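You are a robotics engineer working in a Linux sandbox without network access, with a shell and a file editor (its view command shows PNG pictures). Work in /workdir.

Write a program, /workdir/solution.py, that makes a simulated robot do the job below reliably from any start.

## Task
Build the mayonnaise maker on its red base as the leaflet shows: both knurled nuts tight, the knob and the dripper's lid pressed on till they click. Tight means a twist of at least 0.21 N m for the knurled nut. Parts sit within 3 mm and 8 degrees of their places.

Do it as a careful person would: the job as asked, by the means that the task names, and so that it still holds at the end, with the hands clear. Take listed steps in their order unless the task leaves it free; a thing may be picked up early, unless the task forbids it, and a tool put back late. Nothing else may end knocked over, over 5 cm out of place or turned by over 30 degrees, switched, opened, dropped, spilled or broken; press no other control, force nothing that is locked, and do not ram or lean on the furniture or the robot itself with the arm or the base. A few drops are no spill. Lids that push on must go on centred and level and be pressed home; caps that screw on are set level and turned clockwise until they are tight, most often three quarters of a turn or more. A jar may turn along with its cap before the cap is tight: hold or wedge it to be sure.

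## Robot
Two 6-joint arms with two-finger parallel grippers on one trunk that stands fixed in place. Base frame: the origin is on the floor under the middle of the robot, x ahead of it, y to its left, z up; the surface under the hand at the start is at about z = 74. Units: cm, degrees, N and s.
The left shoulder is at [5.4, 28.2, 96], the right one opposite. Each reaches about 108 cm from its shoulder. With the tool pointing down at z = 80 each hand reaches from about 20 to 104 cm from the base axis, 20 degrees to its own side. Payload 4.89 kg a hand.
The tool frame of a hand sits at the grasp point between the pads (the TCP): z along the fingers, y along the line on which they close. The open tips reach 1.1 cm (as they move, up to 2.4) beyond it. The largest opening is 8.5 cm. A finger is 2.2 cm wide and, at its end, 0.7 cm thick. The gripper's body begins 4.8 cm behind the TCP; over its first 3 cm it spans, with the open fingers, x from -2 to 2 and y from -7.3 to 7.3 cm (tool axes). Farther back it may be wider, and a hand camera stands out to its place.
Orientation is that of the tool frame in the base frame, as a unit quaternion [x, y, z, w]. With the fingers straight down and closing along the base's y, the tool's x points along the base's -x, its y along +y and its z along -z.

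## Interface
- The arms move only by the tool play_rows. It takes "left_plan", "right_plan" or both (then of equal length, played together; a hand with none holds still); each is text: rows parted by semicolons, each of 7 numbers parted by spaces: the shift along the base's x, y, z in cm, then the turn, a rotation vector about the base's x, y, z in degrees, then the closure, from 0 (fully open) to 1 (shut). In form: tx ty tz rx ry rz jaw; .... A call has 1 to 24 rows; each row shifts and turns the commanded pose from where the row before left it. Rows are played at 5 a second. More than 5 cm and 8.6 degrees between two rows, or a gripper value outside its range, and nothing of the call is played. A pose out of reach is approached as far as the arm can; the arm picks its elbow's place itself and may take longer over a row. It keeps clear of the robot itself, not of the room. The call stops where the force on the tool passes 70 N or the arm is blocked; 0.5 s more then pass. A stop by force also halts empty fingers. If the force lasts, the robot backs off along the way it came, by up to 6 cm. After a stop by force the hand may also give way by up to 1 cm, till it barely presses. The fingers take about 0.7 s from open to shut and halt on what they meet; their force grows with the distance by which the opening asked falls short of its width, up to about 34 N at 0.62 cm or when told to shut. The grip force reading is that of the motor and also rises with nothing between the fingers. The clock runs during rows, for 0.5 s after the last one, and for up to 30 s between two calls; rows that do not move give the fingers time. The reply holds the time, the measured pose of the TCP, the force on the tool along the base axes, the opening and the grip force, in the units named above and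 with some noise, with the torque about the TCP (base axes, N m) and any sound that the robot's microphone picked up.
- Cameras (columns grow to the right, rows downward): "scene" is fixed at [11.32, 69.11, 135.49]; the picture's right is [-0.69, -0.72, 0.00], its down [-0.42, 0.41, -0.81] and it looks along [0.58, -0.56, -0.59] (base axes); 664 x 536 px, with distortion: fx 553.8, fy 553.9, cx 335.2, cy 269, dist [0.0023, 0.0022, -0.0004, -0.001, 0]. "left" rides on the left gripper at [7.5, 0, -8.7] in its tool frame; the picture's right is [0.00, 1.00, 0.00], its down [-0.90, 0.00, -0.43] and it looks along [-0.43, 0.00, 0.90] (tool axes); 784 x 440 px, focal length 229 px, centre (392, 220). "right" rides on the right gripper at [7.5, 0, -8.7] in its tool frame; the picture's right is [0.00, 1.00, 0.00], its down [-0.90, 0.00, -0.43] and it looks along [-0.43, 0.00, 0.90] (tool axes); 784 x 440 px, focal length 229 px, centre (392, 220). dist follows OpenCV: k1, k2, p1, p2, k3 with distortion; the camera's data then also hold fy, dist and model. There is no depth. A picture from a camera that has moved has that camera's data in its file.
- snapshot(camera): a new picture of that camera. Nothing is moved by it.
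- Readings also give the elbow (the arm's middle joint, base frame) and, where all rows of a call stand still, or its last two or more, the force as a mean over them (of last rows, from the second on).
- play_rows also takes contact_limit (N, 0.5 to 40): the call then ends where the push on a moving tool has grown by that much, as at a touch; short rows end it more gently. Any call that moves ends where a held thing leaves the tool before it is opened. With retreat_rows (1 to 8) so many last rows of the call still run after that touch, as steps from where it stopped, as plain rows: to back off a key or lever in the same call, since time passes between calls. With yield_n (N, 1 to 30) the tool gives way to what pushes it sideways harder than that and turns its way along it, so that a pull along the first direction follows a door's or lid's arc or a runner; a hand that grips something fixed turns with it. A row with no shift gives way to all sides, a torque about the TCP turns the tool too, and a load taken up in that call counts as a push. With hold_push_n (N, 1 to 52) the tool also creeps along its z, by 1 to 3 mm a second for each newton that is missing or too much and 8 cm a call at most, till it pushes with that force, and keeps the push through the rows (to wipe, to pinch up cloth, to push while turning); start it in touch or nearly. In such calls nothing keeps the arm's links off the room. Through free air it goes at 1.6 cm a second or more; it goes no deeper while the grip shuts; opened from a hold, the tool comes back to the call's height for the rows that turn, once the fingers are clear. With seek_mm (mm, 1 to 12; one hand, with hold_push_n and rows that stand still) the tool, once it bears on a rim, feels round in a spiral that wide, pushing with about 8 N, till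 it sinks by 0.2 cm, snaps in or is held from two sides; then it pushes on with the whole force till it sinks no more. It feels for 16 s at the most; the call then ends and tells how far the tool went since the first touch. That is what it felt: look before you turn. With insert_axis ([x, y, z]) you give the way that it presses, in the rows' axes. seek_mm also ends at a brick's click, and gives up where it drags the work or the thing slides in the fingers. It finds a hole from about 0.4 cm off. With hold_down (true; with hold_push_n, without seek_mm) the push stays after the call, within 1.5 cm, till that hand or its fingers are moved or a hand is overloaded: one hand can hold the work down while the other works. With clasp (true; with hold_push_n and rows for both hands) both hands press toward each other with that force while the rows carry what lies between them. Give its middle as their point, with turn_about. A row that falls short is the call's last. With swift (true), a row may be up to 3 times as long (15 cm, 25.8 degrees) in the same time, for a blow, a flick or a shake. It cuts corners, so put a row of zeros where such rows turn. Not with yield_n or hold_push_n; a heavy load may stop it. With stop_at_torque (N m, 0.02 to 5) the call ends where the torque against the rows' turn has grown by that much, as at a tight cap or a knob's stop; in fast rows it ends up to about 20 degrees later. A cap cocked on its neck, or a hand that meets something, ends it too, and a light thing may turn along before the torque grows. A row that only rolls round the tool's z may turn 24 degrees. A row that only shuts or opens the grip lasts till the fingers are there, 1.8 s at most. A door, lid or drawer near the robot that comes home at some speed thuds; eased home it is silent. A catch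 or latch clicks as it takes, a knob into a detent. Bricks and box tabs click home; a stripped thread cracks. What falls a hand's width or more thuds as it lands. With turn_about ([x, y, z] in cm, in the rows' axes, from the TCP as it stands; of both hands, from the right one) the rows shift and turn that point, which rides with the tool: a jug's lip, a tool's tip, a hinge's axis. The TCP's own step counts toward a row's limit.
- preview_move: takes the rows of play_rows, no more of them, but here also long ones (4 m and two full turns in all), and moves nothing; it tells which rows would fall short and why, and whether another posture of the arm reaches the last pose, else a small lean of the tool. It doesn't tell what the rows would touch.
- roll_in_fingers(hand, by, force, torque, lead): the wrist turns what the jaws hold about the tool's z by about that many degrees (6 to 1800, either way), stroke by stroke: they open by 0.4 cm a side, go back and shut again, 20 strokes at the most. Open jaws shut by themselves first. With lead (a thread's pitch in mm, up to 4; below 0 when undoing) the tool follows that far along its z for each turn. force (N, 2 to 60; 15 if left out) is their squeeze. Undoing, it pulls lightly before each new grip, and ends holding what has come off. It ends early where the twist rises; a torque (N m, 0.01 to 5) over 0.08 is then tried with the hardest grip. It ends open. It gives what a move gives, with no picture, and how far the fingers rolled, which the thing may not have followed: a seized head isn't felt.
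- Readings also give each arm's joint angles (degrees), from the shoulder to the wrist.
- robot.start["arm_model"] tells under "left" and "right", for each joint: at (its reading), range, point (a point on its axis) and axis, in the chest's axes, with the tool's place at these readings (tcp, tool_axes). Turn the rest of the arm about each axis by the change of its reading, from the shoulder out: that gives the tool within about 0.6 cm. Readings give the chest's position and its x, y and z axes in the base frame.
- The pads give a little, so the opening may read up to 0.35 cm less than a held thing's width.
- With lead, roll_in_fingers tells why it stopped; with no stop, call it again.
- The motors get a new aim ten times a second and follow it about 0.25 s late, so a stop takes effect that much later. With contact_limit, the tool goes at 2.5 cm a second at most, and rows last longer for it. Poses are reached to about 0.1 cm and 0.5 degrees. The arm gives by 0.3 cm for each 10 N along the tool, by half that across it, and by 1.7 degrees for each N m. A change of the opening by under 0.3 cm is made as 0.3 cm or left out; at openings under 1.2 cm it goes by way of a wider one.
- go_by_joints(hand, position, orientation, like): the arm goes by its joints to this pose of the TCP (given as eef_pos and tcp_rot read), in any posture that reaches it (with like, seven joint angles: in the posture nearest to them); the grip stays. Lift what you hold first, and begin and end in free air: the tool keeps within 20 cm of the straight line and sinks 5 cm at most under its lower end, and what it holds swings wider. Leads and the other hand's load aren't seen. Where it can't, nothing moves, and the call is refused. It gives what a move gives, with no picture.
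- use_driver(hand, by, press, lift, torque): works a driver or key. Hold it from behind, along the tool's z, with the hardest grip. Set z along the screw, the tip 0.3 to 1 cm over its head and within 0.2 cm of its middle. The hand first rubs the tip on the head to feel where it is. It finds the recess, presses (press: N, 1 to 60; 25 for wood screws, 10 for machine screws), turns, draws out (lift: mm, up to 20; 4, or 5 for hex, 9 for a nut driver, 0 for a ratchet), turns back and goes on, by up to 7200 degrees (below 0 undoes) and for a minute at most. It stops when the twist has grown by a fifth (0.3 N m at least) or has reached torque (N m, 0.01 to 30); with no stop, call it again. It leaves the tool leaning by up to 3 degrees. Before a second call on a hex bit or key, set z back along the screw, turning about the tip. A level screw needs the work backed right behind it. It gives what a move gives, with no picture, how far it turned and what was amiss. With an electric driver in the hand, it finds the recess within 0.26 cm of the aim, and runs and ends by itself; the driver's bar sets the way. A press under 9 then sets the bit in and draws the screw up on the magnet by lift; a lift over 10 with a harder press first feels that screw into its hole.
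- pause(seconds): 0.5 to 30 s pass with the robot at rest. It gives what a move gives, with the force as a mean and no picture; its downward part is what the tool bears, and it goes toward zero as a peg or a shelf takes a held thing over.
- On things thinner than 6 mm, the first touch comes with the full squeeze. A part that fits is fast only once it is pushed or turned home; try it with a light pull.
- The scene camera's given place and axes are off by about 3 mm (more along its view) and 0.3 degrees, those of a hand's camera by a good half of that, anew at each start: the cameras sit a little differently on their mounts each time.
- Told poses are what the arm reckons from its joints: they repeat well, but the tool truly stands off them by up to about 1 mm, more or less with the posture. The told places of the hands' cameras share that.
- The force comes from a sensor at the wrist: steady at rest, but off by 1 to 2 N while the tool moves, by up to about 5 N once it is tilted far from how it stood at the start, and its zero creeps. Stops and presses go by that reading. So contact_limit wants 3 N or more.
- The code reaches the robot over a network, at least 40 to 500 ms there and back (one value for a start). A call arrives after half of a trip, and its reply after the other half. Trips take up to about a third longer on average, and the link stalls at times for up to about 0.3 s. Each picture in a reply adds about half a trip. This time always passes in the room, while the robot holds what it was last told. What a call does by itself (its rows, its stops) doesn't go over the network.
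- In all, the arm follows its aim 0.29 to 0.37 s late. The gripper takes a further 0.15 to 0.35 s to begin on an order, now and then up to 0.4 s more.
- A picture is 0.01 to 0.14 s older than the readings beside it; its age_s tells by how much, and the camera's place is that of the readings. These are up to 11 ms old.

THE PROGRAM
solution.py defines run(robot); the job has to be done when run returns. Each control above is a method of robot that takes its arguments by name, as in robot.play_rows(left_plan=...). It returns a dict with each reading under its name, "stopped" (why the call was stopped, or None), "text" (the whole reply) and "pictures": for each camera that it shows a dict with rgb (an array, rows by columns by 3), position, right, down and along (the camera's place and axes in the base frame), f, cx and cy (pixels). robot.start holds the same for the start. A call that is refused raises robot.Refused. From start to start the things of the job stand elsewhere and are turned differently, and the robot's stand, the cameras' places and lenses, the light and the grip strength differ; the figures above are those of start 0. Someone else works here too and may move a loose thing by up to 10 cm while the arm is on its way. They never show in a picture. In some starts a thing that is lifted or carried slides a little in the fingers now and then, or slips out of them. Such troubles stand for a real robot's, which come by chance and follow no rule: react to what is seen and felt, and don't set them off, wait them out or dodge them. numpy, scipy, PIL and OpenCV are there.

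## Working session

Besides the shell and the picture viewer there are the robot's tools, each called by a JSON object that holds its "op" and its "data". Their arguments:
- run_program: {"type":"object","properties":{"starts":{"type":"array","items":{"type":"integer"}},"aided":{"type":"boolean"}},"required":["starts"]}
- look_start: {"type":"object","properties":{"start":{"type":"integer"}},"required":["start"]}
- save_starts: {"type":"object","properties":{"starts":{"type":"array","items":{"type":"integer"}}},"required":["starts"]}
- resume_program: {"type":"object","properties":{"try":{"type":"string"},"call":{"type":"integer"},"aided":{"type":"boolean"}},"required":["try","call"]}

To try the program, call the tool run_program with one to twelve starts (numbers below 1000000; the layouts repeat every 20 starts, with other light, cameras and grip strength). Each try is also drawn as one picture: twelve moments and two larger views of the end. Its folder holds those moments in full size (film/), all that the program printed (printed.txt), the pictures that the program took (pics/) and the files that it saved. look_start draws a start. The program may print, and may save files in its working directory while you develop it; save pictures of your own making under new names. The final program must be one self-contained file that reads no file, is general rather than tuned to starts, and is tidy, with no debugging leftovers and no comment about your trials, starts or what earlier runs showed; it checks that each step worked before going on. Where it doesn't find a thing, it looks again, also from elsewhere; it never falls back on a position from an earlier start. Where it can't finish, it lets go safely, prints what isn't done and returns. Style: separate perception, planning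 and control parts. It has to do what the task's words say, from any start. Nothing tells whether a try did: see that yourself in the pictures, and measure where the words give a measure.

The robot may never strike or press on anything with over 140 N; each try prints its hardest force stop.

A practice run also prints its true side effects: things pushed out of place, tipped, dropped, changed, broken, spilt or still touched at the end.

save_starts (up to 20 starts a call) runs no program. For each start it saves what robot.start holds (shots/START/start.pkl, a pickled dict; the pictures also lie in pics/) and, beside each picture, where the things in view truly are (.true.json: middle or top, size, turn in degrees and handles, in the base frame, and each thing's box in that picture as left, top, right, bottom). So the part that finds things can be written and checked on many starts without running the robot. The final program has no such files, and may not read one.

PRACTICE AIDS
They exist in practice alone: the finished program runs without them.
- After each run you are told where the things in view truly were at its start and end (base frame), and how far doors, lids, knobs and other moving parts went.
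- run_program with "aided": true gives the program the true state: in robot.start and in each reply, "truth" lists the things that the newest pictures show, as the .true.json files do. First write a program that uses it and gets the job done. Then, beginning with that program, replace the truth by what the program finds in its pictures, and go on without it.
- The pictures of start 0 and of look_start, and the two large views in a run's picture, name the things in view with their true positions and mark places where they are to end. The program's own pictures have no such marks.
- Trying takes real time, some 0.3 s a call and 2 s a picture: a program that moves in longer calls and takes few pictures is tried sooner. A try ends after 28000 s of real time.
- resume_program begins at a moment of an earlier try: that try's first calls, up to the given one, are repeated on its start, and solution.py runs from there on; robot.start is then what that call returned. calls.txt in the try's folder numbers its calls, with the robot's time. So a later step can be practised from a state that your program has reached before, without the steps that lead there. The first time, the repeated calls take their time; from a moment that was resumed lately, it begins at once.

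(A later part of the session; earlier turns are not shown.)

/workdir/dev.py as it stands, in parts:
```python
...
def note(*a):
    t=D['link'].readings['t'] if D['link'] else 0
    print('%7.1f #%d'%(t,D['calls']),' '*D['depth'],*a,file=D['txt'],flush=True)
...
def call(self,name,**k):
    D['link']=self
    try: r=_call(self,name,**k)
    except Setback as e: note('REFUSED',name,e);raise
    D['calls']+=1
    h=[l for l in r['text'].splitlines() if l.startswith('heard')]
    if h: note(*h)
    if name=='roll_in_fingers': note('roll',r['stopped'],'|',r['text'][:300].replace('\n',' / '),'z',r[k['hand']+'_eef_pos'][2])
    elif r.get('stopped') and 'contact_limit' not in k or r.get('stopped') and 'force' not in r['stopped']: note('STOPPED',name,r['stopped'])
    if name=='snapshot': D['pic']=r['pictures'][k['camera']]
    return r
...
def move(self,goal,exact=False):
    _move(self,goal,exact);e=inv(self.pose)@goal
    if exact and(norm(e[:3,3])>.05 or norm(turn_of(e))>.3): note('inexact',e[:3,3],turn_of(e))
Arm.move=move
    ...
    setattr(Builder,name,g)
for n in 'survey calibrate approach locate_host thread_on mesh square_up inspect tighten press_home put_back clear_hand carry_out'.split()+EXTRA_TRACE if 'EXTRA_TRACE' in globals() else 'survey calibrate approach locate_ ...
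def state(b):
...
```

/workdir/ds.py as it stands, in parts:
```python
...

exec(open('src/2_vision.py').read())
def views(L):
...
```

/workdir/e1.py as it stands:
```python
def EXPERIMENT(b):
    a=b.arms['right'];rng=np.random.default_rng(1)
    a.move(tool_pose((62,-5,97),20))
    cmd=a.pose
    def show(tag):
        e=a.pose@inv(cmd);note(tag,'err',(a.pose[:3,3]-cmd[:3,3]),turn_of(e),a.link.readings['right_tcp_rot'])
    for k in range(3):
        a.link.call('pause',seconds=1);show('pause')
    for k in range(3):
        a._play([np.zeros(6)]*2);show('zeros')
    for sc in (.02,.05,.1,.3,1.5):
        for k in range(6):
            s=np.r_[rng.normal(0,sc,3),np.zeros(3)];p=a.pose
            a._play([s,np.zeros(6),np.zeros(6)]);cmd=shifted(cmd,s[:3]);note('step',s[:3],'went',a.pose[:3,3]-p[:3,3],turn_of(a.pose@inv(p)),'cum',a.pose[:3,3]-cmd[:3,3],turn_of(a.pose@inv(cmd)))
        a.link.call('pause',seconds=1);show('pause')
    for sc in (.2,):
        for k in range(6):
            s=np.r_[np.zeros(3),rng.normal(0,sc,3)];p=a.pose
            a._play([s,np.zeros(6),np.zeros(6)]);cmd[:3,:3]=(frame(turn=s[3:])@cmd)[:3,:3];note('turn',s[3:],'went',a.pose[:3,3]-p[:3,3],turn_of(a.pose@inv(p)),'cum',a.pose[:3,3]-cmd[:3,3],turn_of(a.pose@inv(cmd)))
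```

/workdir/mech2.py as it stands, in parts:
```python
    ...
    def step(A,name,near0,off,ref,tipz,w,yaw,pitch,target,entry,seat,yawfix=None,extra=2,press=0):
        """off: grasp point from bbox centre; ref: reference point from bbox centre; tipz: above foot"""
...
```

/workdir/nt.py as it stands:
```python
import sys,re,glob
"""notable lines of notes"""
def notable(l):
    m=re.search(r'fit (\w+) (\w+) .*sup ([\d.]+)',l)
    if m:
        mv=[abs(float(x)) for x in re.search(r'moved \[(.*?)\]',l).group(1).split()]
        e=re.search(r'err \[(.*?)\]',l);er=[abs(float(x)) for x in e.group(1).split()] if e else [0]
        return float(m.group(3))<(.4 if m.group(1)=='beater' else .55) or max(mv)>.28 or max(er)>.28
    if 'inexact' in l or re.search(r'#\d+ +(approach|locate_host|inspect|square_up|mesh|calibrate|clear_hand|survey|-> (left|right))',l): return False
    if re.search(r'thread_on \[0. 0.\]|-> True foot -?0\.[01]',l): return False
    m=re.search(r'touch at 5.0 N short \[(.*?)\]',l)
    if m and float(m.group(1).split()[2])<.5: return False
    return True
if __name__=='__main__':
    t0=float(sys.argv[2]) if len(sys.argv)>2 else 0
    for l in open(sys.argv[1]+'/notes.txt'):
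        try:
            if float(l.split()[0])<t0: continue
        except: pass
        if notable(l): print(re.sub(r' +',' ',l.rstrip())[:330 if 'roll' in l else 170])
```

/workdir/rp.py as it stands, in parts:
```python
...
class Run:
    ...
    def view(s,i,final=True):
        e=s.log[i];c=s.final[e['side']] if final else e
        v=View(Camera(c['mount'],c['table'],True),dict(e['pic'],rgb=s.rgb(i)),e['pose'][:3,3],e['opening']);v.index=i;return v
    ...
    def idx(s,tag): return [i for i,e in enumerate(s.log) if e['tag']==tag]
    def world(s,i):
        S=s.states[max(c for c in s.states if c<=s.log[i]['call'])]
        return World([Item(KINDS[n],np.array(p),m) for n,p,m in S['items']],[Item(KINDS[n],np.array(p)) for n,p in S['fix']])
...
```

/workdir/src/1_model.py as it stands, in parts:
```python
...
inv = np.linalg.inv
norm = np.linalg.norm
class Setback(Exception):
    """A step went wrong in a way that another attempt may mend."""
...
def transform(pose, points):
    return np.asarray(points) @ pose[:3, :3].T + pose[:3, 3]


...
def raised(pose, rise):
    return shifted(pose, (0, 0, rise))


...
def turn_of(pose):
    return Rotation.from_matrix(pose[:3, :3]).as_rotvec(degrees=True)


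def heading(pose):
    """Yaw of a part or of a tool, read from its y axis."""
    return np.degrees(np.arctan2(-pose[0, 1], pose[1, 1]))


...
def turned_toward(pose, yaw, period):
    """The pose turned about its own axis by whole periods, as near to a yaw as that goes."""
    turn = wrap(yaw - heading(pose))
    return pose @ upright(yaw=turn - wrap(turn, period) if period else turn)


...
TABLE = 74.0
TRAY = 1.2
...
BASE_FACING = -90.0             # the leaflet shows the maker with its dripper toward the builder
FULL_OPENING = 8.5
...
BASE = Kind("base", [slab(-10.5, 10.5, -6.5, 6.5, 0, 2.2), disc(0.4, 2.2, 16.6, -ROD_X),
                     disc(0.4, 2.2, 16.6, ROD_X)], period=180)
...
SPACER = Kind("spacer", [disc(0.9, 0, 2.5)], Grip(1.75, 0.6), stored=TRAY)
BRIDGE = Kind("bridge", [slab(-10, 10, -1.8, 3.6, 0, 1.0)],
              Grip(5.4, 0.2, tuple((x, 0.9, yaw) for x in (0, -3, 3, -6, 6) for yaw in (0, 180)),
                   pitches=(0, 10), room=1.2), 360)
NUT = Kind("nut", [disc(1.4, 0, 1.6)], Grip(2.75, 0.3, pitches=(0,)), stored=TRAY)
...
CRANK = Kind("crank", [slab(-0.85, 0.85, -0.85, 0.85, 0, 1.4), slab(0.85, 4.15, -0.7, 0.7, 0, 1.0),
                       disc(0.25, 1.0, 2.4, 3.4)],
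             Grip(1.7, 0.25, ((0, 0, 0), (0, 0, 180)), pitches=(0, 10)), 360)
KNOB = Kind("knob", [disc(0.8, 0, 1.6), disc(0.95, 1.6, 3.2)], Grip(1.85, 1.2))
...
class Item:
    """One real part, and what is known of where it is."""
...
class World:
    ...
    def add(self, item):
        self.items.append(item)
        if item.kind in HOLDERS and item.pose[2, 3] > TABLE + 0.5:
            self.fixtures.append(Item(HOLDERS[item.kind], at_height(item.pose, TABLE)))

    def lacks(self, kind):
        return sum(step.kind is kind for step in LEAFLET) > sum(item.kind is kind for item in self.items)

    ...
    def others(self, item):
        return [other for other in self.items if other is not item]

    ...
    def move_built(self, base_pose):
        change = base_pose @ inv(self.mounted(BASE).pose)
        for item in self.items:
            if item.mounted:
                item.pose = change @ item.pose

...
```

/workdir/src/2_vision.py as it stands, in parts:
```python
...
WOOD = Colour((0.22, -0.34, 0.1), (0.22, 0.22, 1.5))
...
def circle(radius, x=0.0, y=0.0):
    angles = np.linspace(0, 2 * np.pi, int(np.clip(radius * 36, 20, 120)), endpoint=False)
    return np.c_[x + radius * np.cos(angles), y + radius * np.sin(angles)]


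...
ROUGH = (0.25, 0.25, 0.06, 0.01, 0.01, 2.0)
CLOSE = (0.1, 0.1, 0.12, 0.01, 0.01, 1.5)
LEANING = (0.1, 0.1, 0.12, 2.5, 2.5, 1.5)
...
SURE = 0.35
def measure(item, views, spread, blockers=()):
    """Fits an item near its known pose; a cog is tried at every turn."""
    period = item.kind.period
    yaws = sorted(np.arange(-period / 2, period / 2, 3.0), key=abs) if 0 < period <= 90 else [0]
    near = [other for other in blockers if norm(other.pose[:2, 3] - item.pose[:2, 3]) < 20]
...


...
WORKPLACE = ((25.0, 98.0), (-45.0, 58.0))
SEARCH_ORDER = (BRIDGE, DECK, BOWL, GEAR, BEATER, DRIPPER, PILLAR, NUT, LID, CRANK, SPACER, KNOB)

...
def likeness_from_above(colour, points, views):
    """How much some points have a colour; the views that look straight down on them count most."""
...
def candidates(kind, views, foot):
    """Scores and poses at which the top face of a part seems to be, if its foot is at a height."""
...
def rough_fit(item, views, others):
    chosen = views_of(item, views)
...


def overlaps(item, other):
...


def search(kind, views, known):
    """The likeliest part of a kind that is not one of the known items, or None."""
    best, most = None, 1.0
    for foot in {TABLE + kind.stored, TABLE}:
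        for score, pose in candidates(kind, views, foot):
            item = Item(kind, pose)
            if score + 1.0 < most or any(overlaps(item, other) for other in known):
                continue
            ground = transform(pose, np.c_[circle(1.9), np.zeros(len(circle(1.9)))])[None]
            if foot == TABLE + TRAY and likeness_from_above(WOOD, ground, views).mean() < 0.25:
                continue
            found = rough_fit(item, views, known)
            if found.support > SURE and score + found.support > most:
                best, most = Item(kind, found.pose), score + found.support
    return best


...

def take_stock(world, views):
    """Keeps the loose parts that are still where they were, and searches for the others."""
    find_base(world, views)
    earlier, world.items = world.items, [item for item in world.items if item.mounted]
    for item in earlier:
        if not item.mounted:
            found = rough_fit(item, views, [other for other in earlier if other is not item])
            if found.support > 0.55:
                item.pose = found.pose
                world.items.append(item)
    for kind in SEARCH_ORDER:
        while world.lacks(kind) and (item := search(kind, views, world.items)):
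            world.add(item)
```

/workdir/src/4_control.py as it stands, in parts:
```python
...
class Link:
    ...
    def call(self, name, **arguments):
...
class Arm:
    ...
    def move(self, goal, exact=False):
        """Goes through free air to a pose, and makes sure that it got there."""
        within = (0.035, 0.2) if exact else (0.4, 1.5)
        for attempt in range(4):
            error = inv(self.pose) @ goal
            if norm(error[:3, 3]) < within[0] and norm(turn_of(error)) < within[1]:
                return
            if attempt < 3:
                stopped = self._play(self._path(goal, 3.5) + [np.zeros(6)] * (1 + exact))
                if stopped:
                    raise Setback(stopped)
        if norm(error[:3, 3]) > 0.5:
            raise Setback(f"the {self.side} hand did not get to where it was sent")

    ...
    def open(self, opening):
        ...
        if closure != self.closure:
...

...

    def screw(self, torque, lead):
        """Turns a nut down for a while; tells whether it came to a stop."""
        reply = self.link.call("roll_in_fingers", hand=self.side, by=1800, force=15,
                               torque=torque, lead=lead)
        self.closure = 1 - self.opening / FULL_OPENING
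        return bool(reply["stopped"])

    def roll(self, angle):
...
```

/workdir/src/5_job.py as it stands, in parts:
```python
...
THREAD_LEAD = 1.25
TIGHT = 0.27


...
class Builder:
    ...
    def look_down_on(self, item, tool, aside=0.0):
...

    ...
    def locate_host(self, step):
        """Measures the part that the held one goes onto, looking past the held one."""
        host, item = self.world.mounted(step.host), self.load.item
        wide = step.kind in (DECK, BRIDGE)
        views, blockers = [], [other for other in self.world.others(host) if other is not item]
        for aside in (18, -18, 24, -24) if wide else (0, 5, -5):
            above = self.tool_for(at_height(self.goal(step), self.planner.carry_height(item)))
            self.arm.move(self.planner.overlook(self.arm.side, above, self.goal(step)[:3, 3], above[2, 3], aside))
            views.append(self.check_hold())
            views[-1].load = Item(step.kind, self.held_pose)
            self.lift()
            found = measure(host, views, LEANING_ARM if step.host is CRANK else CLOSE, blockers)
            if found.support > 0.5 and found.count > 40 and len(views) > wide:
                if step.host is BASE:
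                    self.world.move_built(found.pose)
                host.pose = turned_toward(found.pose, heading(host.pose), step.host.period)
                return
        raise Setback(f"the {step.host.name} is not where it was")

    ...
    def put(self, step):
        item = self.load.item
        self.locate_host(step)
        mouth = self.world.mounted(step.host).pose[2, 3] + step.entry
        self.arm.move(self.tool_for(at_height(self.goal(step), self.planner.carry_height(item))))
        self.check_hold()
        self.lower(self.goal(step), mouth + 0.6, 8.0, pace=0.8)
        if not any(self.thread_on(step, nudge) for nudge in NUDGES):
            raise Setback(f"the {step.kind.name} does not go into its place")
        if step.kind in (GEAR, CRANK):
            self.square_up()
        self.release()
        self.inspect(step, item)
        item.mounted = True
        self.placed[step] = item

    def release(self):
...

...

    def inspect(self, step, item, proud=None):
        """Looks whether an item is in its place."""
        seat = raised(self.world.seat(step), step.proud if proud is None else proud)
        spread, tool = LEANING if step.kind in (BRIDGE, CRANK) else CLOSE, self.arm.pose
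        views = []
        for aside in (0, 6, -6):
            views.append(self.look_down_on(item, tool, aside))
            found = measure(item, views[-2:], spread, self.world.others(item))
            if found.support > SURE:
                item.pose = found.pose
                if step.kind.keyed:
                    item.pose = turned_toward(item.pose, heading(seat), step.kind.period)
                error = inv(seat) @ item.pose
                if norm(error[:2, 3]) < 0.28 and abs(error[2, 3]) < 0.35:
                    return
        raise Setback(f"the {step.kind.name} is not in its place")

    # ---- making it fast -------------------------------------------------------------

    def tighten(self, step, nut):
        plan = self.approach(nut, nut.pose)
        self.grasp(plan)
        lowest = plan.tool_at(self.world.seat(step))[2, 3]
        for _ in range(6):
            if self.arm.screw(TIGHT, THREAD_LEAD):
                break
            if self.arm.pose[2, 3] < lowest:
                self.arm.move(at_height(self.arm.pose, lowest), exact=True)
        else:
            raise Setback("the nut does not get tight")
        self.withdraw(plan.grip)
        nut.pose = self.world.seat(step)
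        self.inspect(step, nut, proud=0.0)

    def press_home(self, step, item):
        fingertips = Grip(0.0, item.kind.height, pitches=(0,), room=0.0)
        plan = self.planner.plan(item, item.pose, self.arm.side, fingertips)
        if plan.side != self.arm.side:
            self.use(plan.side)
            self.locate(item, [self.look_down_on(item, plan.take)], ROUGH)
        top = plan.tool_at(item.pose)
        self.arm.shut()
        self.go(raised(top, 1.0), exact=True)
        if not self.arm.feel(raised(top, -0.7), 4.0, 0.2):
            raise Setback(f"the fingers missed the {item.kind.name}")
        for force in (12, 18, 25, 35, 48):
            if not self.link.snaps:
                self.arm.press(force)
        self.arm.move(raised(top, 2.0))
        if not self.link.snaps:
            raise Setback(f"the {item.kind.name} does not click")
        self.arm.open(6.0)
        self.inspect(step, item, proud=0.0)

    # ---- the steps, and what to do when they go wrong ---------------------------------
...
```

```bash
cd /workdir; sed 's/  */ /g; s/np.float64//g' runs/017_start23/notes.txt | grep -v " roll " | cut -c1-700
```

```text
 1426.4 #1 ([61.5, 20.2, 90.2], -67.0, [-89.0], {})
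 1428.2 #3 shut 2.73 29.1 zero 0.0 -0.03 [0.1 0.4 0.7] ([61.5, 20.2, 90.2], -67.0, [-89.0], {})
 1448.0 #31 [((15.1), 0.23, -67.0), ((14.2), 0.32, -67.0), ((13.2), 0.3, -67.0), ((12.2), 0.3, -67.0), ((11.2), 0.32, -67.0), ((10.2), 0.26, -67.0), ((9.1), 0.22, -67.0), ((8.0), 0.21, -67.0), ((5.3), 0.21, -67.0), ((2.1), 0.25, -67.0), ((-0.8), 0.14, -67.0), ((-4.2), 0.08, -67.0), ((-7.1), 0.13, -67.0), ((-10.0), 0.03, -67.0)]
 1449.7 #33 open -0.03 ([61.5, 20.2, 90.2], -67.0, [-89.0], {})
 1464.6 #36 0.27 ['fingers rolled: 0.0', 'strokes: 2', 'stopped: the twist at the wrist rose to the torque asked for'] ([61.5, 20.2, 90.2], -67.0, [-89.0], {}) 13.099999999999909
 1477.3 #38 0.33 ['fingers rolled: 0.0', 'strokes: 2', 'stopped: the twist at the wrist rose to the torque asked for'] ([61.5, 20.2, 90.2], -67.0, [-89.0], {}) 12.700000000000045
 1487.7 #40 0.4 ['fingers rolled: 120.0', 'strokes: 2'] ([61.5, 20.2, 90.2], -67.0, [-89.0], {}) 10.400000000000091
 1506.4 #42 0.6 ['fingers rolled: 120.0', 'strokes: 2'] ([61.5, 20.2, 90.2], -67.0, [-89.0], {}) 18.700000000000045
 1508.2 #44 shut 2.73 29.4 zero -0.02 0.04 [-0.4 1.4 1.5] ([61.5, 20.2, 90.2], -67.0, [-89.0], {})
 1528.0 #72 [((-110.1), 0.35, -67.0), ((-111.0), 0.27, -67.0), ((-112.0), 0.38, -67.0), ((-113.0), 0.33, -67.0), ((-114.1), 0.34, -67.0), ((-115.1), 0.28, -67.0), ((-116.2), 0.29, -67.0), ((-117.1), 0.26, -67.0), ((-120.3), 0.24, -67.0), ((-123.1), 0.18, -67.0), ((-126.3), 0.18, -67.0), ((-129.2), 0.16, -67.0), ((-132.4), 0.11, -67.0), ((-135.3), 0.09, -67.0)]
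 1529.6 #74 open -0.02 ([61.5, 20.2, 90.2], -67.0, [-89.0], {})
```

```bash
cd /workdir && for d in runs/012_start0 runs/013_start2[1-4] runs/013_start32 runs/014* runs/015* runs/016* runs/017*; do echo $d $(stat -c %y $d/solution.py | cut -c12-19) $(stat -c %y $d/film.png | cut -c12-19) $(tail -1 $d/calls.txt); done; stat -c %y e1.py e2.py rp.py | cut -c12-19
```

```text
runs/012_start0 10:55:31 00:00:00 340 793.4 s snapshot
runs/013_start21 11:06:41 00:00:00 181 264.2 s play_rows
runs/013_start22 11:06:52 00:00:00 354 538.6 s play_rows
runs/013_start23 11:06:55 00:00:00 566 955.5 s play_rows
runs/013_start24 11:06:30 00:00:00 172 263.5 s play_rows
runs/013_start32 11:06:42 00:00:00 371 530.0 s play_rows
runs/014_start31 11:31:31 00:00:00 140 243.5 s play_rows
runs/015_start23 14:23:52 00:00:00 983 1775.2 s play_rows
runs/016_start23 15:16:34 00:00:00 48 66.2 s play_rows
runs/017_start23 15:27:18 00:00:00 813 1531.5 s play_rows
15:16:21
15:27:06
15:26:05
```

```bash
cd /workdir && python3 - <<'EOF'
def sub(f,a,b,n=1):
    s=open(f).read();assert s.count(a)>=1,(f,a);open(f,'w').write(s.replace(a,b))
V='src/2_vision.py';C='src/4_control.py';J='src/5_job.py'
sub(V,"LID, CRANK, SPACER, KNOB)","LID, CRANK, KNOB, SPACER)")
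s=open(V).read();a=s.index("def search(kind");b=s.index("def take_stock")
s=s[:a]+'''def search(kind, views, known, foot):
    """The likeliest part of a kind, with its foot at a height, that is not one of the known items."""
    best, most = None, 1.0
    for score, pose in candidates(kind, views, foot):
        item = Item(kind, pose)
        if score + 1.0 < most or any(overlaps(item, other) for other in known):
            continue
        ground = transform(pose, np.c_[circle(1.9), np.zeros(len(circle(1.9)))])[None]
        if foot == TABLE + TRAY and likeness_from_above(WOOD, ground, views).mean() < 0.25:
            continue
        found = rough_fit(item, views, known)
        if found.support > SURE and score + found.support > most:
            best, most = Item(kind, found.pose), score + found.support
    return best


def find_base(world, views):
    """Puts the base into the world, or moves it and all that is built on it to where it is now."""
    built = [item for item in world.items if item.mounted]
    if built:
        fits = (measure(built[0], [view], ROUGH, built[1:]) for view in views)
        if any(found.support > 0.6 and found.count > 60 for found in fits):
            return
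    base = search(BASE, views, [], TABLE)
    if base is None:
        raise Setback("the base is not to be seen")
    facing = heading(built[0].pose) if built else BASE_FACING
    pose = turned_toward(base.pose, facing, BASE.period)
    if built:
        world.move_built(pose)
    else:
        world.items.append(Item(BASE, pose, mounted=True))


'''+s[b:]
s=s.replace('''    for kind in SEARCH_ORDER:
        while world.lacks(kind) and (item := search(kind, views, world.items)):
            world.add(item)''','''    places = [(kind, kind.stored) for kind in SEARCH_ORDER] + [(kind, 0.0) for kind in SEARCH_ORDER if kind.stored]
    for kind, height in places:
        while world.lacks(kind) and (item := search(kind, views, world.items, TABLE + height)):
            world.add(item)''')
open(V,'w').write(s)
sub(C,'''        within = (0.035, 0.2) if exact else (0.4, 1.5)
''','''        within = (0.09, 0.6) if exact else (0.4, 1.5)
''')
sub(C,'''    def screw(self, torque, lead):
        """Turns a nut down for a while; tells whether it came to a stop."""
        reply = self.link.call("roll_in_fingers", hand=self.side, by=1800, force=15,
                               torque=torque, lead=lead)
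        self.closure = 1 - self.opening / FULL_OPENING
        return bool(reply["stopped"])
''','''    def screw(self, angle, squeeze, torque, lead):
        """Turns a nut down by an angle at the most; tells whether it took the torque."""
        reply = self.link.call("roll_in_fingers", hand=self.side, by=angle, force=squeeze,
                               torque=torque, lead=lead)
        self.closure = 1 - self.opening / FULL_OPENING
        return "rose to the torque" in (reply["stopped"] or "")
''')
sub(J,"TIGHT = 0.27\n",'''# Angle, squeeze and torque of each spell of screwing; a weak grip slips before the first torque is reached.
SCREWING = [(1800, 15, 0.3)] * 3 + [(900, 60, 0.3), (900, 60, 0.27), (1800, 60, 0.24), (1800, 60, 0.24)]
''')
sub(J,'''        for _ in range(6):
            if self.arm.screw(TIGHT, THREAD_LEAD):''','''        for spell in SCREWING:
            if self.arm.screw(*spell, THREAD_LEAD):''')
sub(J,"for aside in (18, -18, 24, -24) if wide else (0, 5, -5):","for aside in (18, -18, 14) if wide else (0, 5, -5):")
sub(J,"if found.support > 0.5 and found.count > 40 and len(views) > wide:","if found.support > SURE and found.count > 40 and len(views) > wide:")
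sub(J,'''        self.release()
        self.inspect(step, item)
        item.mounted = True
        self.placed[step] = item
''','''        self.release()
        if not self.in_place(step, item, step.proud):
            raise Setback(f"the {step.kind.name} is not in its place")
''')
s=open(J).read();a=s.index("    def inspect(");b=s.index("    # ---- making it fast")
s=s[:a]+'''    def in_place(self, step, item, proud):
        """Looks whether an item is in its place, and books it as mounted if so."""
        seat = raised(self.world.seat(step), proud)
        spread, tool = LEANING if step.kind in (BRIDGE, CRANK) else CLOSE, self.arm.pose
        views = []
        for aside in (0, 6, -6):
            views.append(self.look_down_on(item, tool, aside))
            found = measure(item, views[-2:], spread, self.world.others(item))
            error = inv(seat) @ found.pose
            if found.support > SURE and norm(error[:2, 3]) < 0.28 and abs(error[2, 3]) < 0.35:
                item.pose = turned_toward(found.pose, heading(seat), step.kind.period)
                item.mounted, self.placed[step] = True, item
                return True
        return False

'''+s[b:]
s=s.replace('''        self.inspect(step, nut, proud=0.0)
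''','''        if not self.in_place(step, nut, 0.0):
            raise Setback("the nut has stopped short of the bridge")
''').replace('''        self.inspect(step, item, proud=0.0)
''','''        if not self.in_place(step, item, 0.0):
            raise Setback(f"the {item.kind.name} is not home")
''')
open(J,'w').write(s)
sub('dev.py',"square_up inspect","square_up in_place")
sub('nt.py',"|inspect|","|in_place|")
sub('dev.py',"note('roll',r['stopped'],'|',r['text'][:300].replace('\\n',' / '),'z',r[k['hand']+'_eef_pos'][2])","note('roll',k['by'],k['force'],k['torque'],r['stopped'],[l for l in r['text'].splitlines() if l.startswith(('fingers r','strokes'))],'z',r[k['hand']+'_eef_pos'][2])")
sub('dev.py',"norm(e[:3,3])>.05 or norm(turn_of(e))>.3","norm(e[:3,3])>.1 or norm(turn_of(e))>.6")
EOF
grep -n "def turned_toward" -A5 src/1_model.py; ./build.sh; cat > t_tmp.py <<'EOF'
from rp import *
R=Run('runs/015_start23')
V=[R.view(i) for i in R.idx('survey')[:6]];W=World();t=time.time();take_stock(W,V);print(time.time()-t,[(i.kind.name,i.pose[:3,3].round(1)) for i in W.items if i.kind in(SPACER,KNOB,NUT)])
I=R.idx('survey');V=[R.view(i) for i in I[-13:]];W=R.world(I[-1]);b=[i for i in W.items if i.mounted]
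print([(round(f.support,2),f.count) for f in (measure(b[0],[v],ROUGH,b[1:]) for v in V)])
EOF
python3 t_tmp.py
```

```text
72:def turned_toward(pose, yaw, period):
73-    """The pose turned about its own axis by whole periods, as near to a yaw as that goes."""
74-    turn = wrap(yaw - heading(pose))
75-    return pose @ upright(yaw=turn - wrap(turn, period) if period else turn)
76-
77-
1516 solution.py
8.648567914962769 [('nut', array([ 66.6, -13.8,  75.2])), ('nut', array([66.8, -5.9, 75.3])), ('knob', array([ 54.7, -23.6,  74. ])), ('spacer', array([71.7, -8.6, 75.3])), ('spacer', array([71.9, -3.6, 75.3]))]
[(np.float64(0.74), 125), (np.float64(0.74), 134), (np.float64(0.8), 66), (np.float64(0.98), 103), (np.float64(0.89), 118), (0.0, 0), (np.float64(0.86), 126), (np.float64(0.93), 93), (0.0, 0), (np.float64(0.97), 112), (np.float64(0.92), 121), (0.0, 1), (np.float64(0.95), 86)]
```

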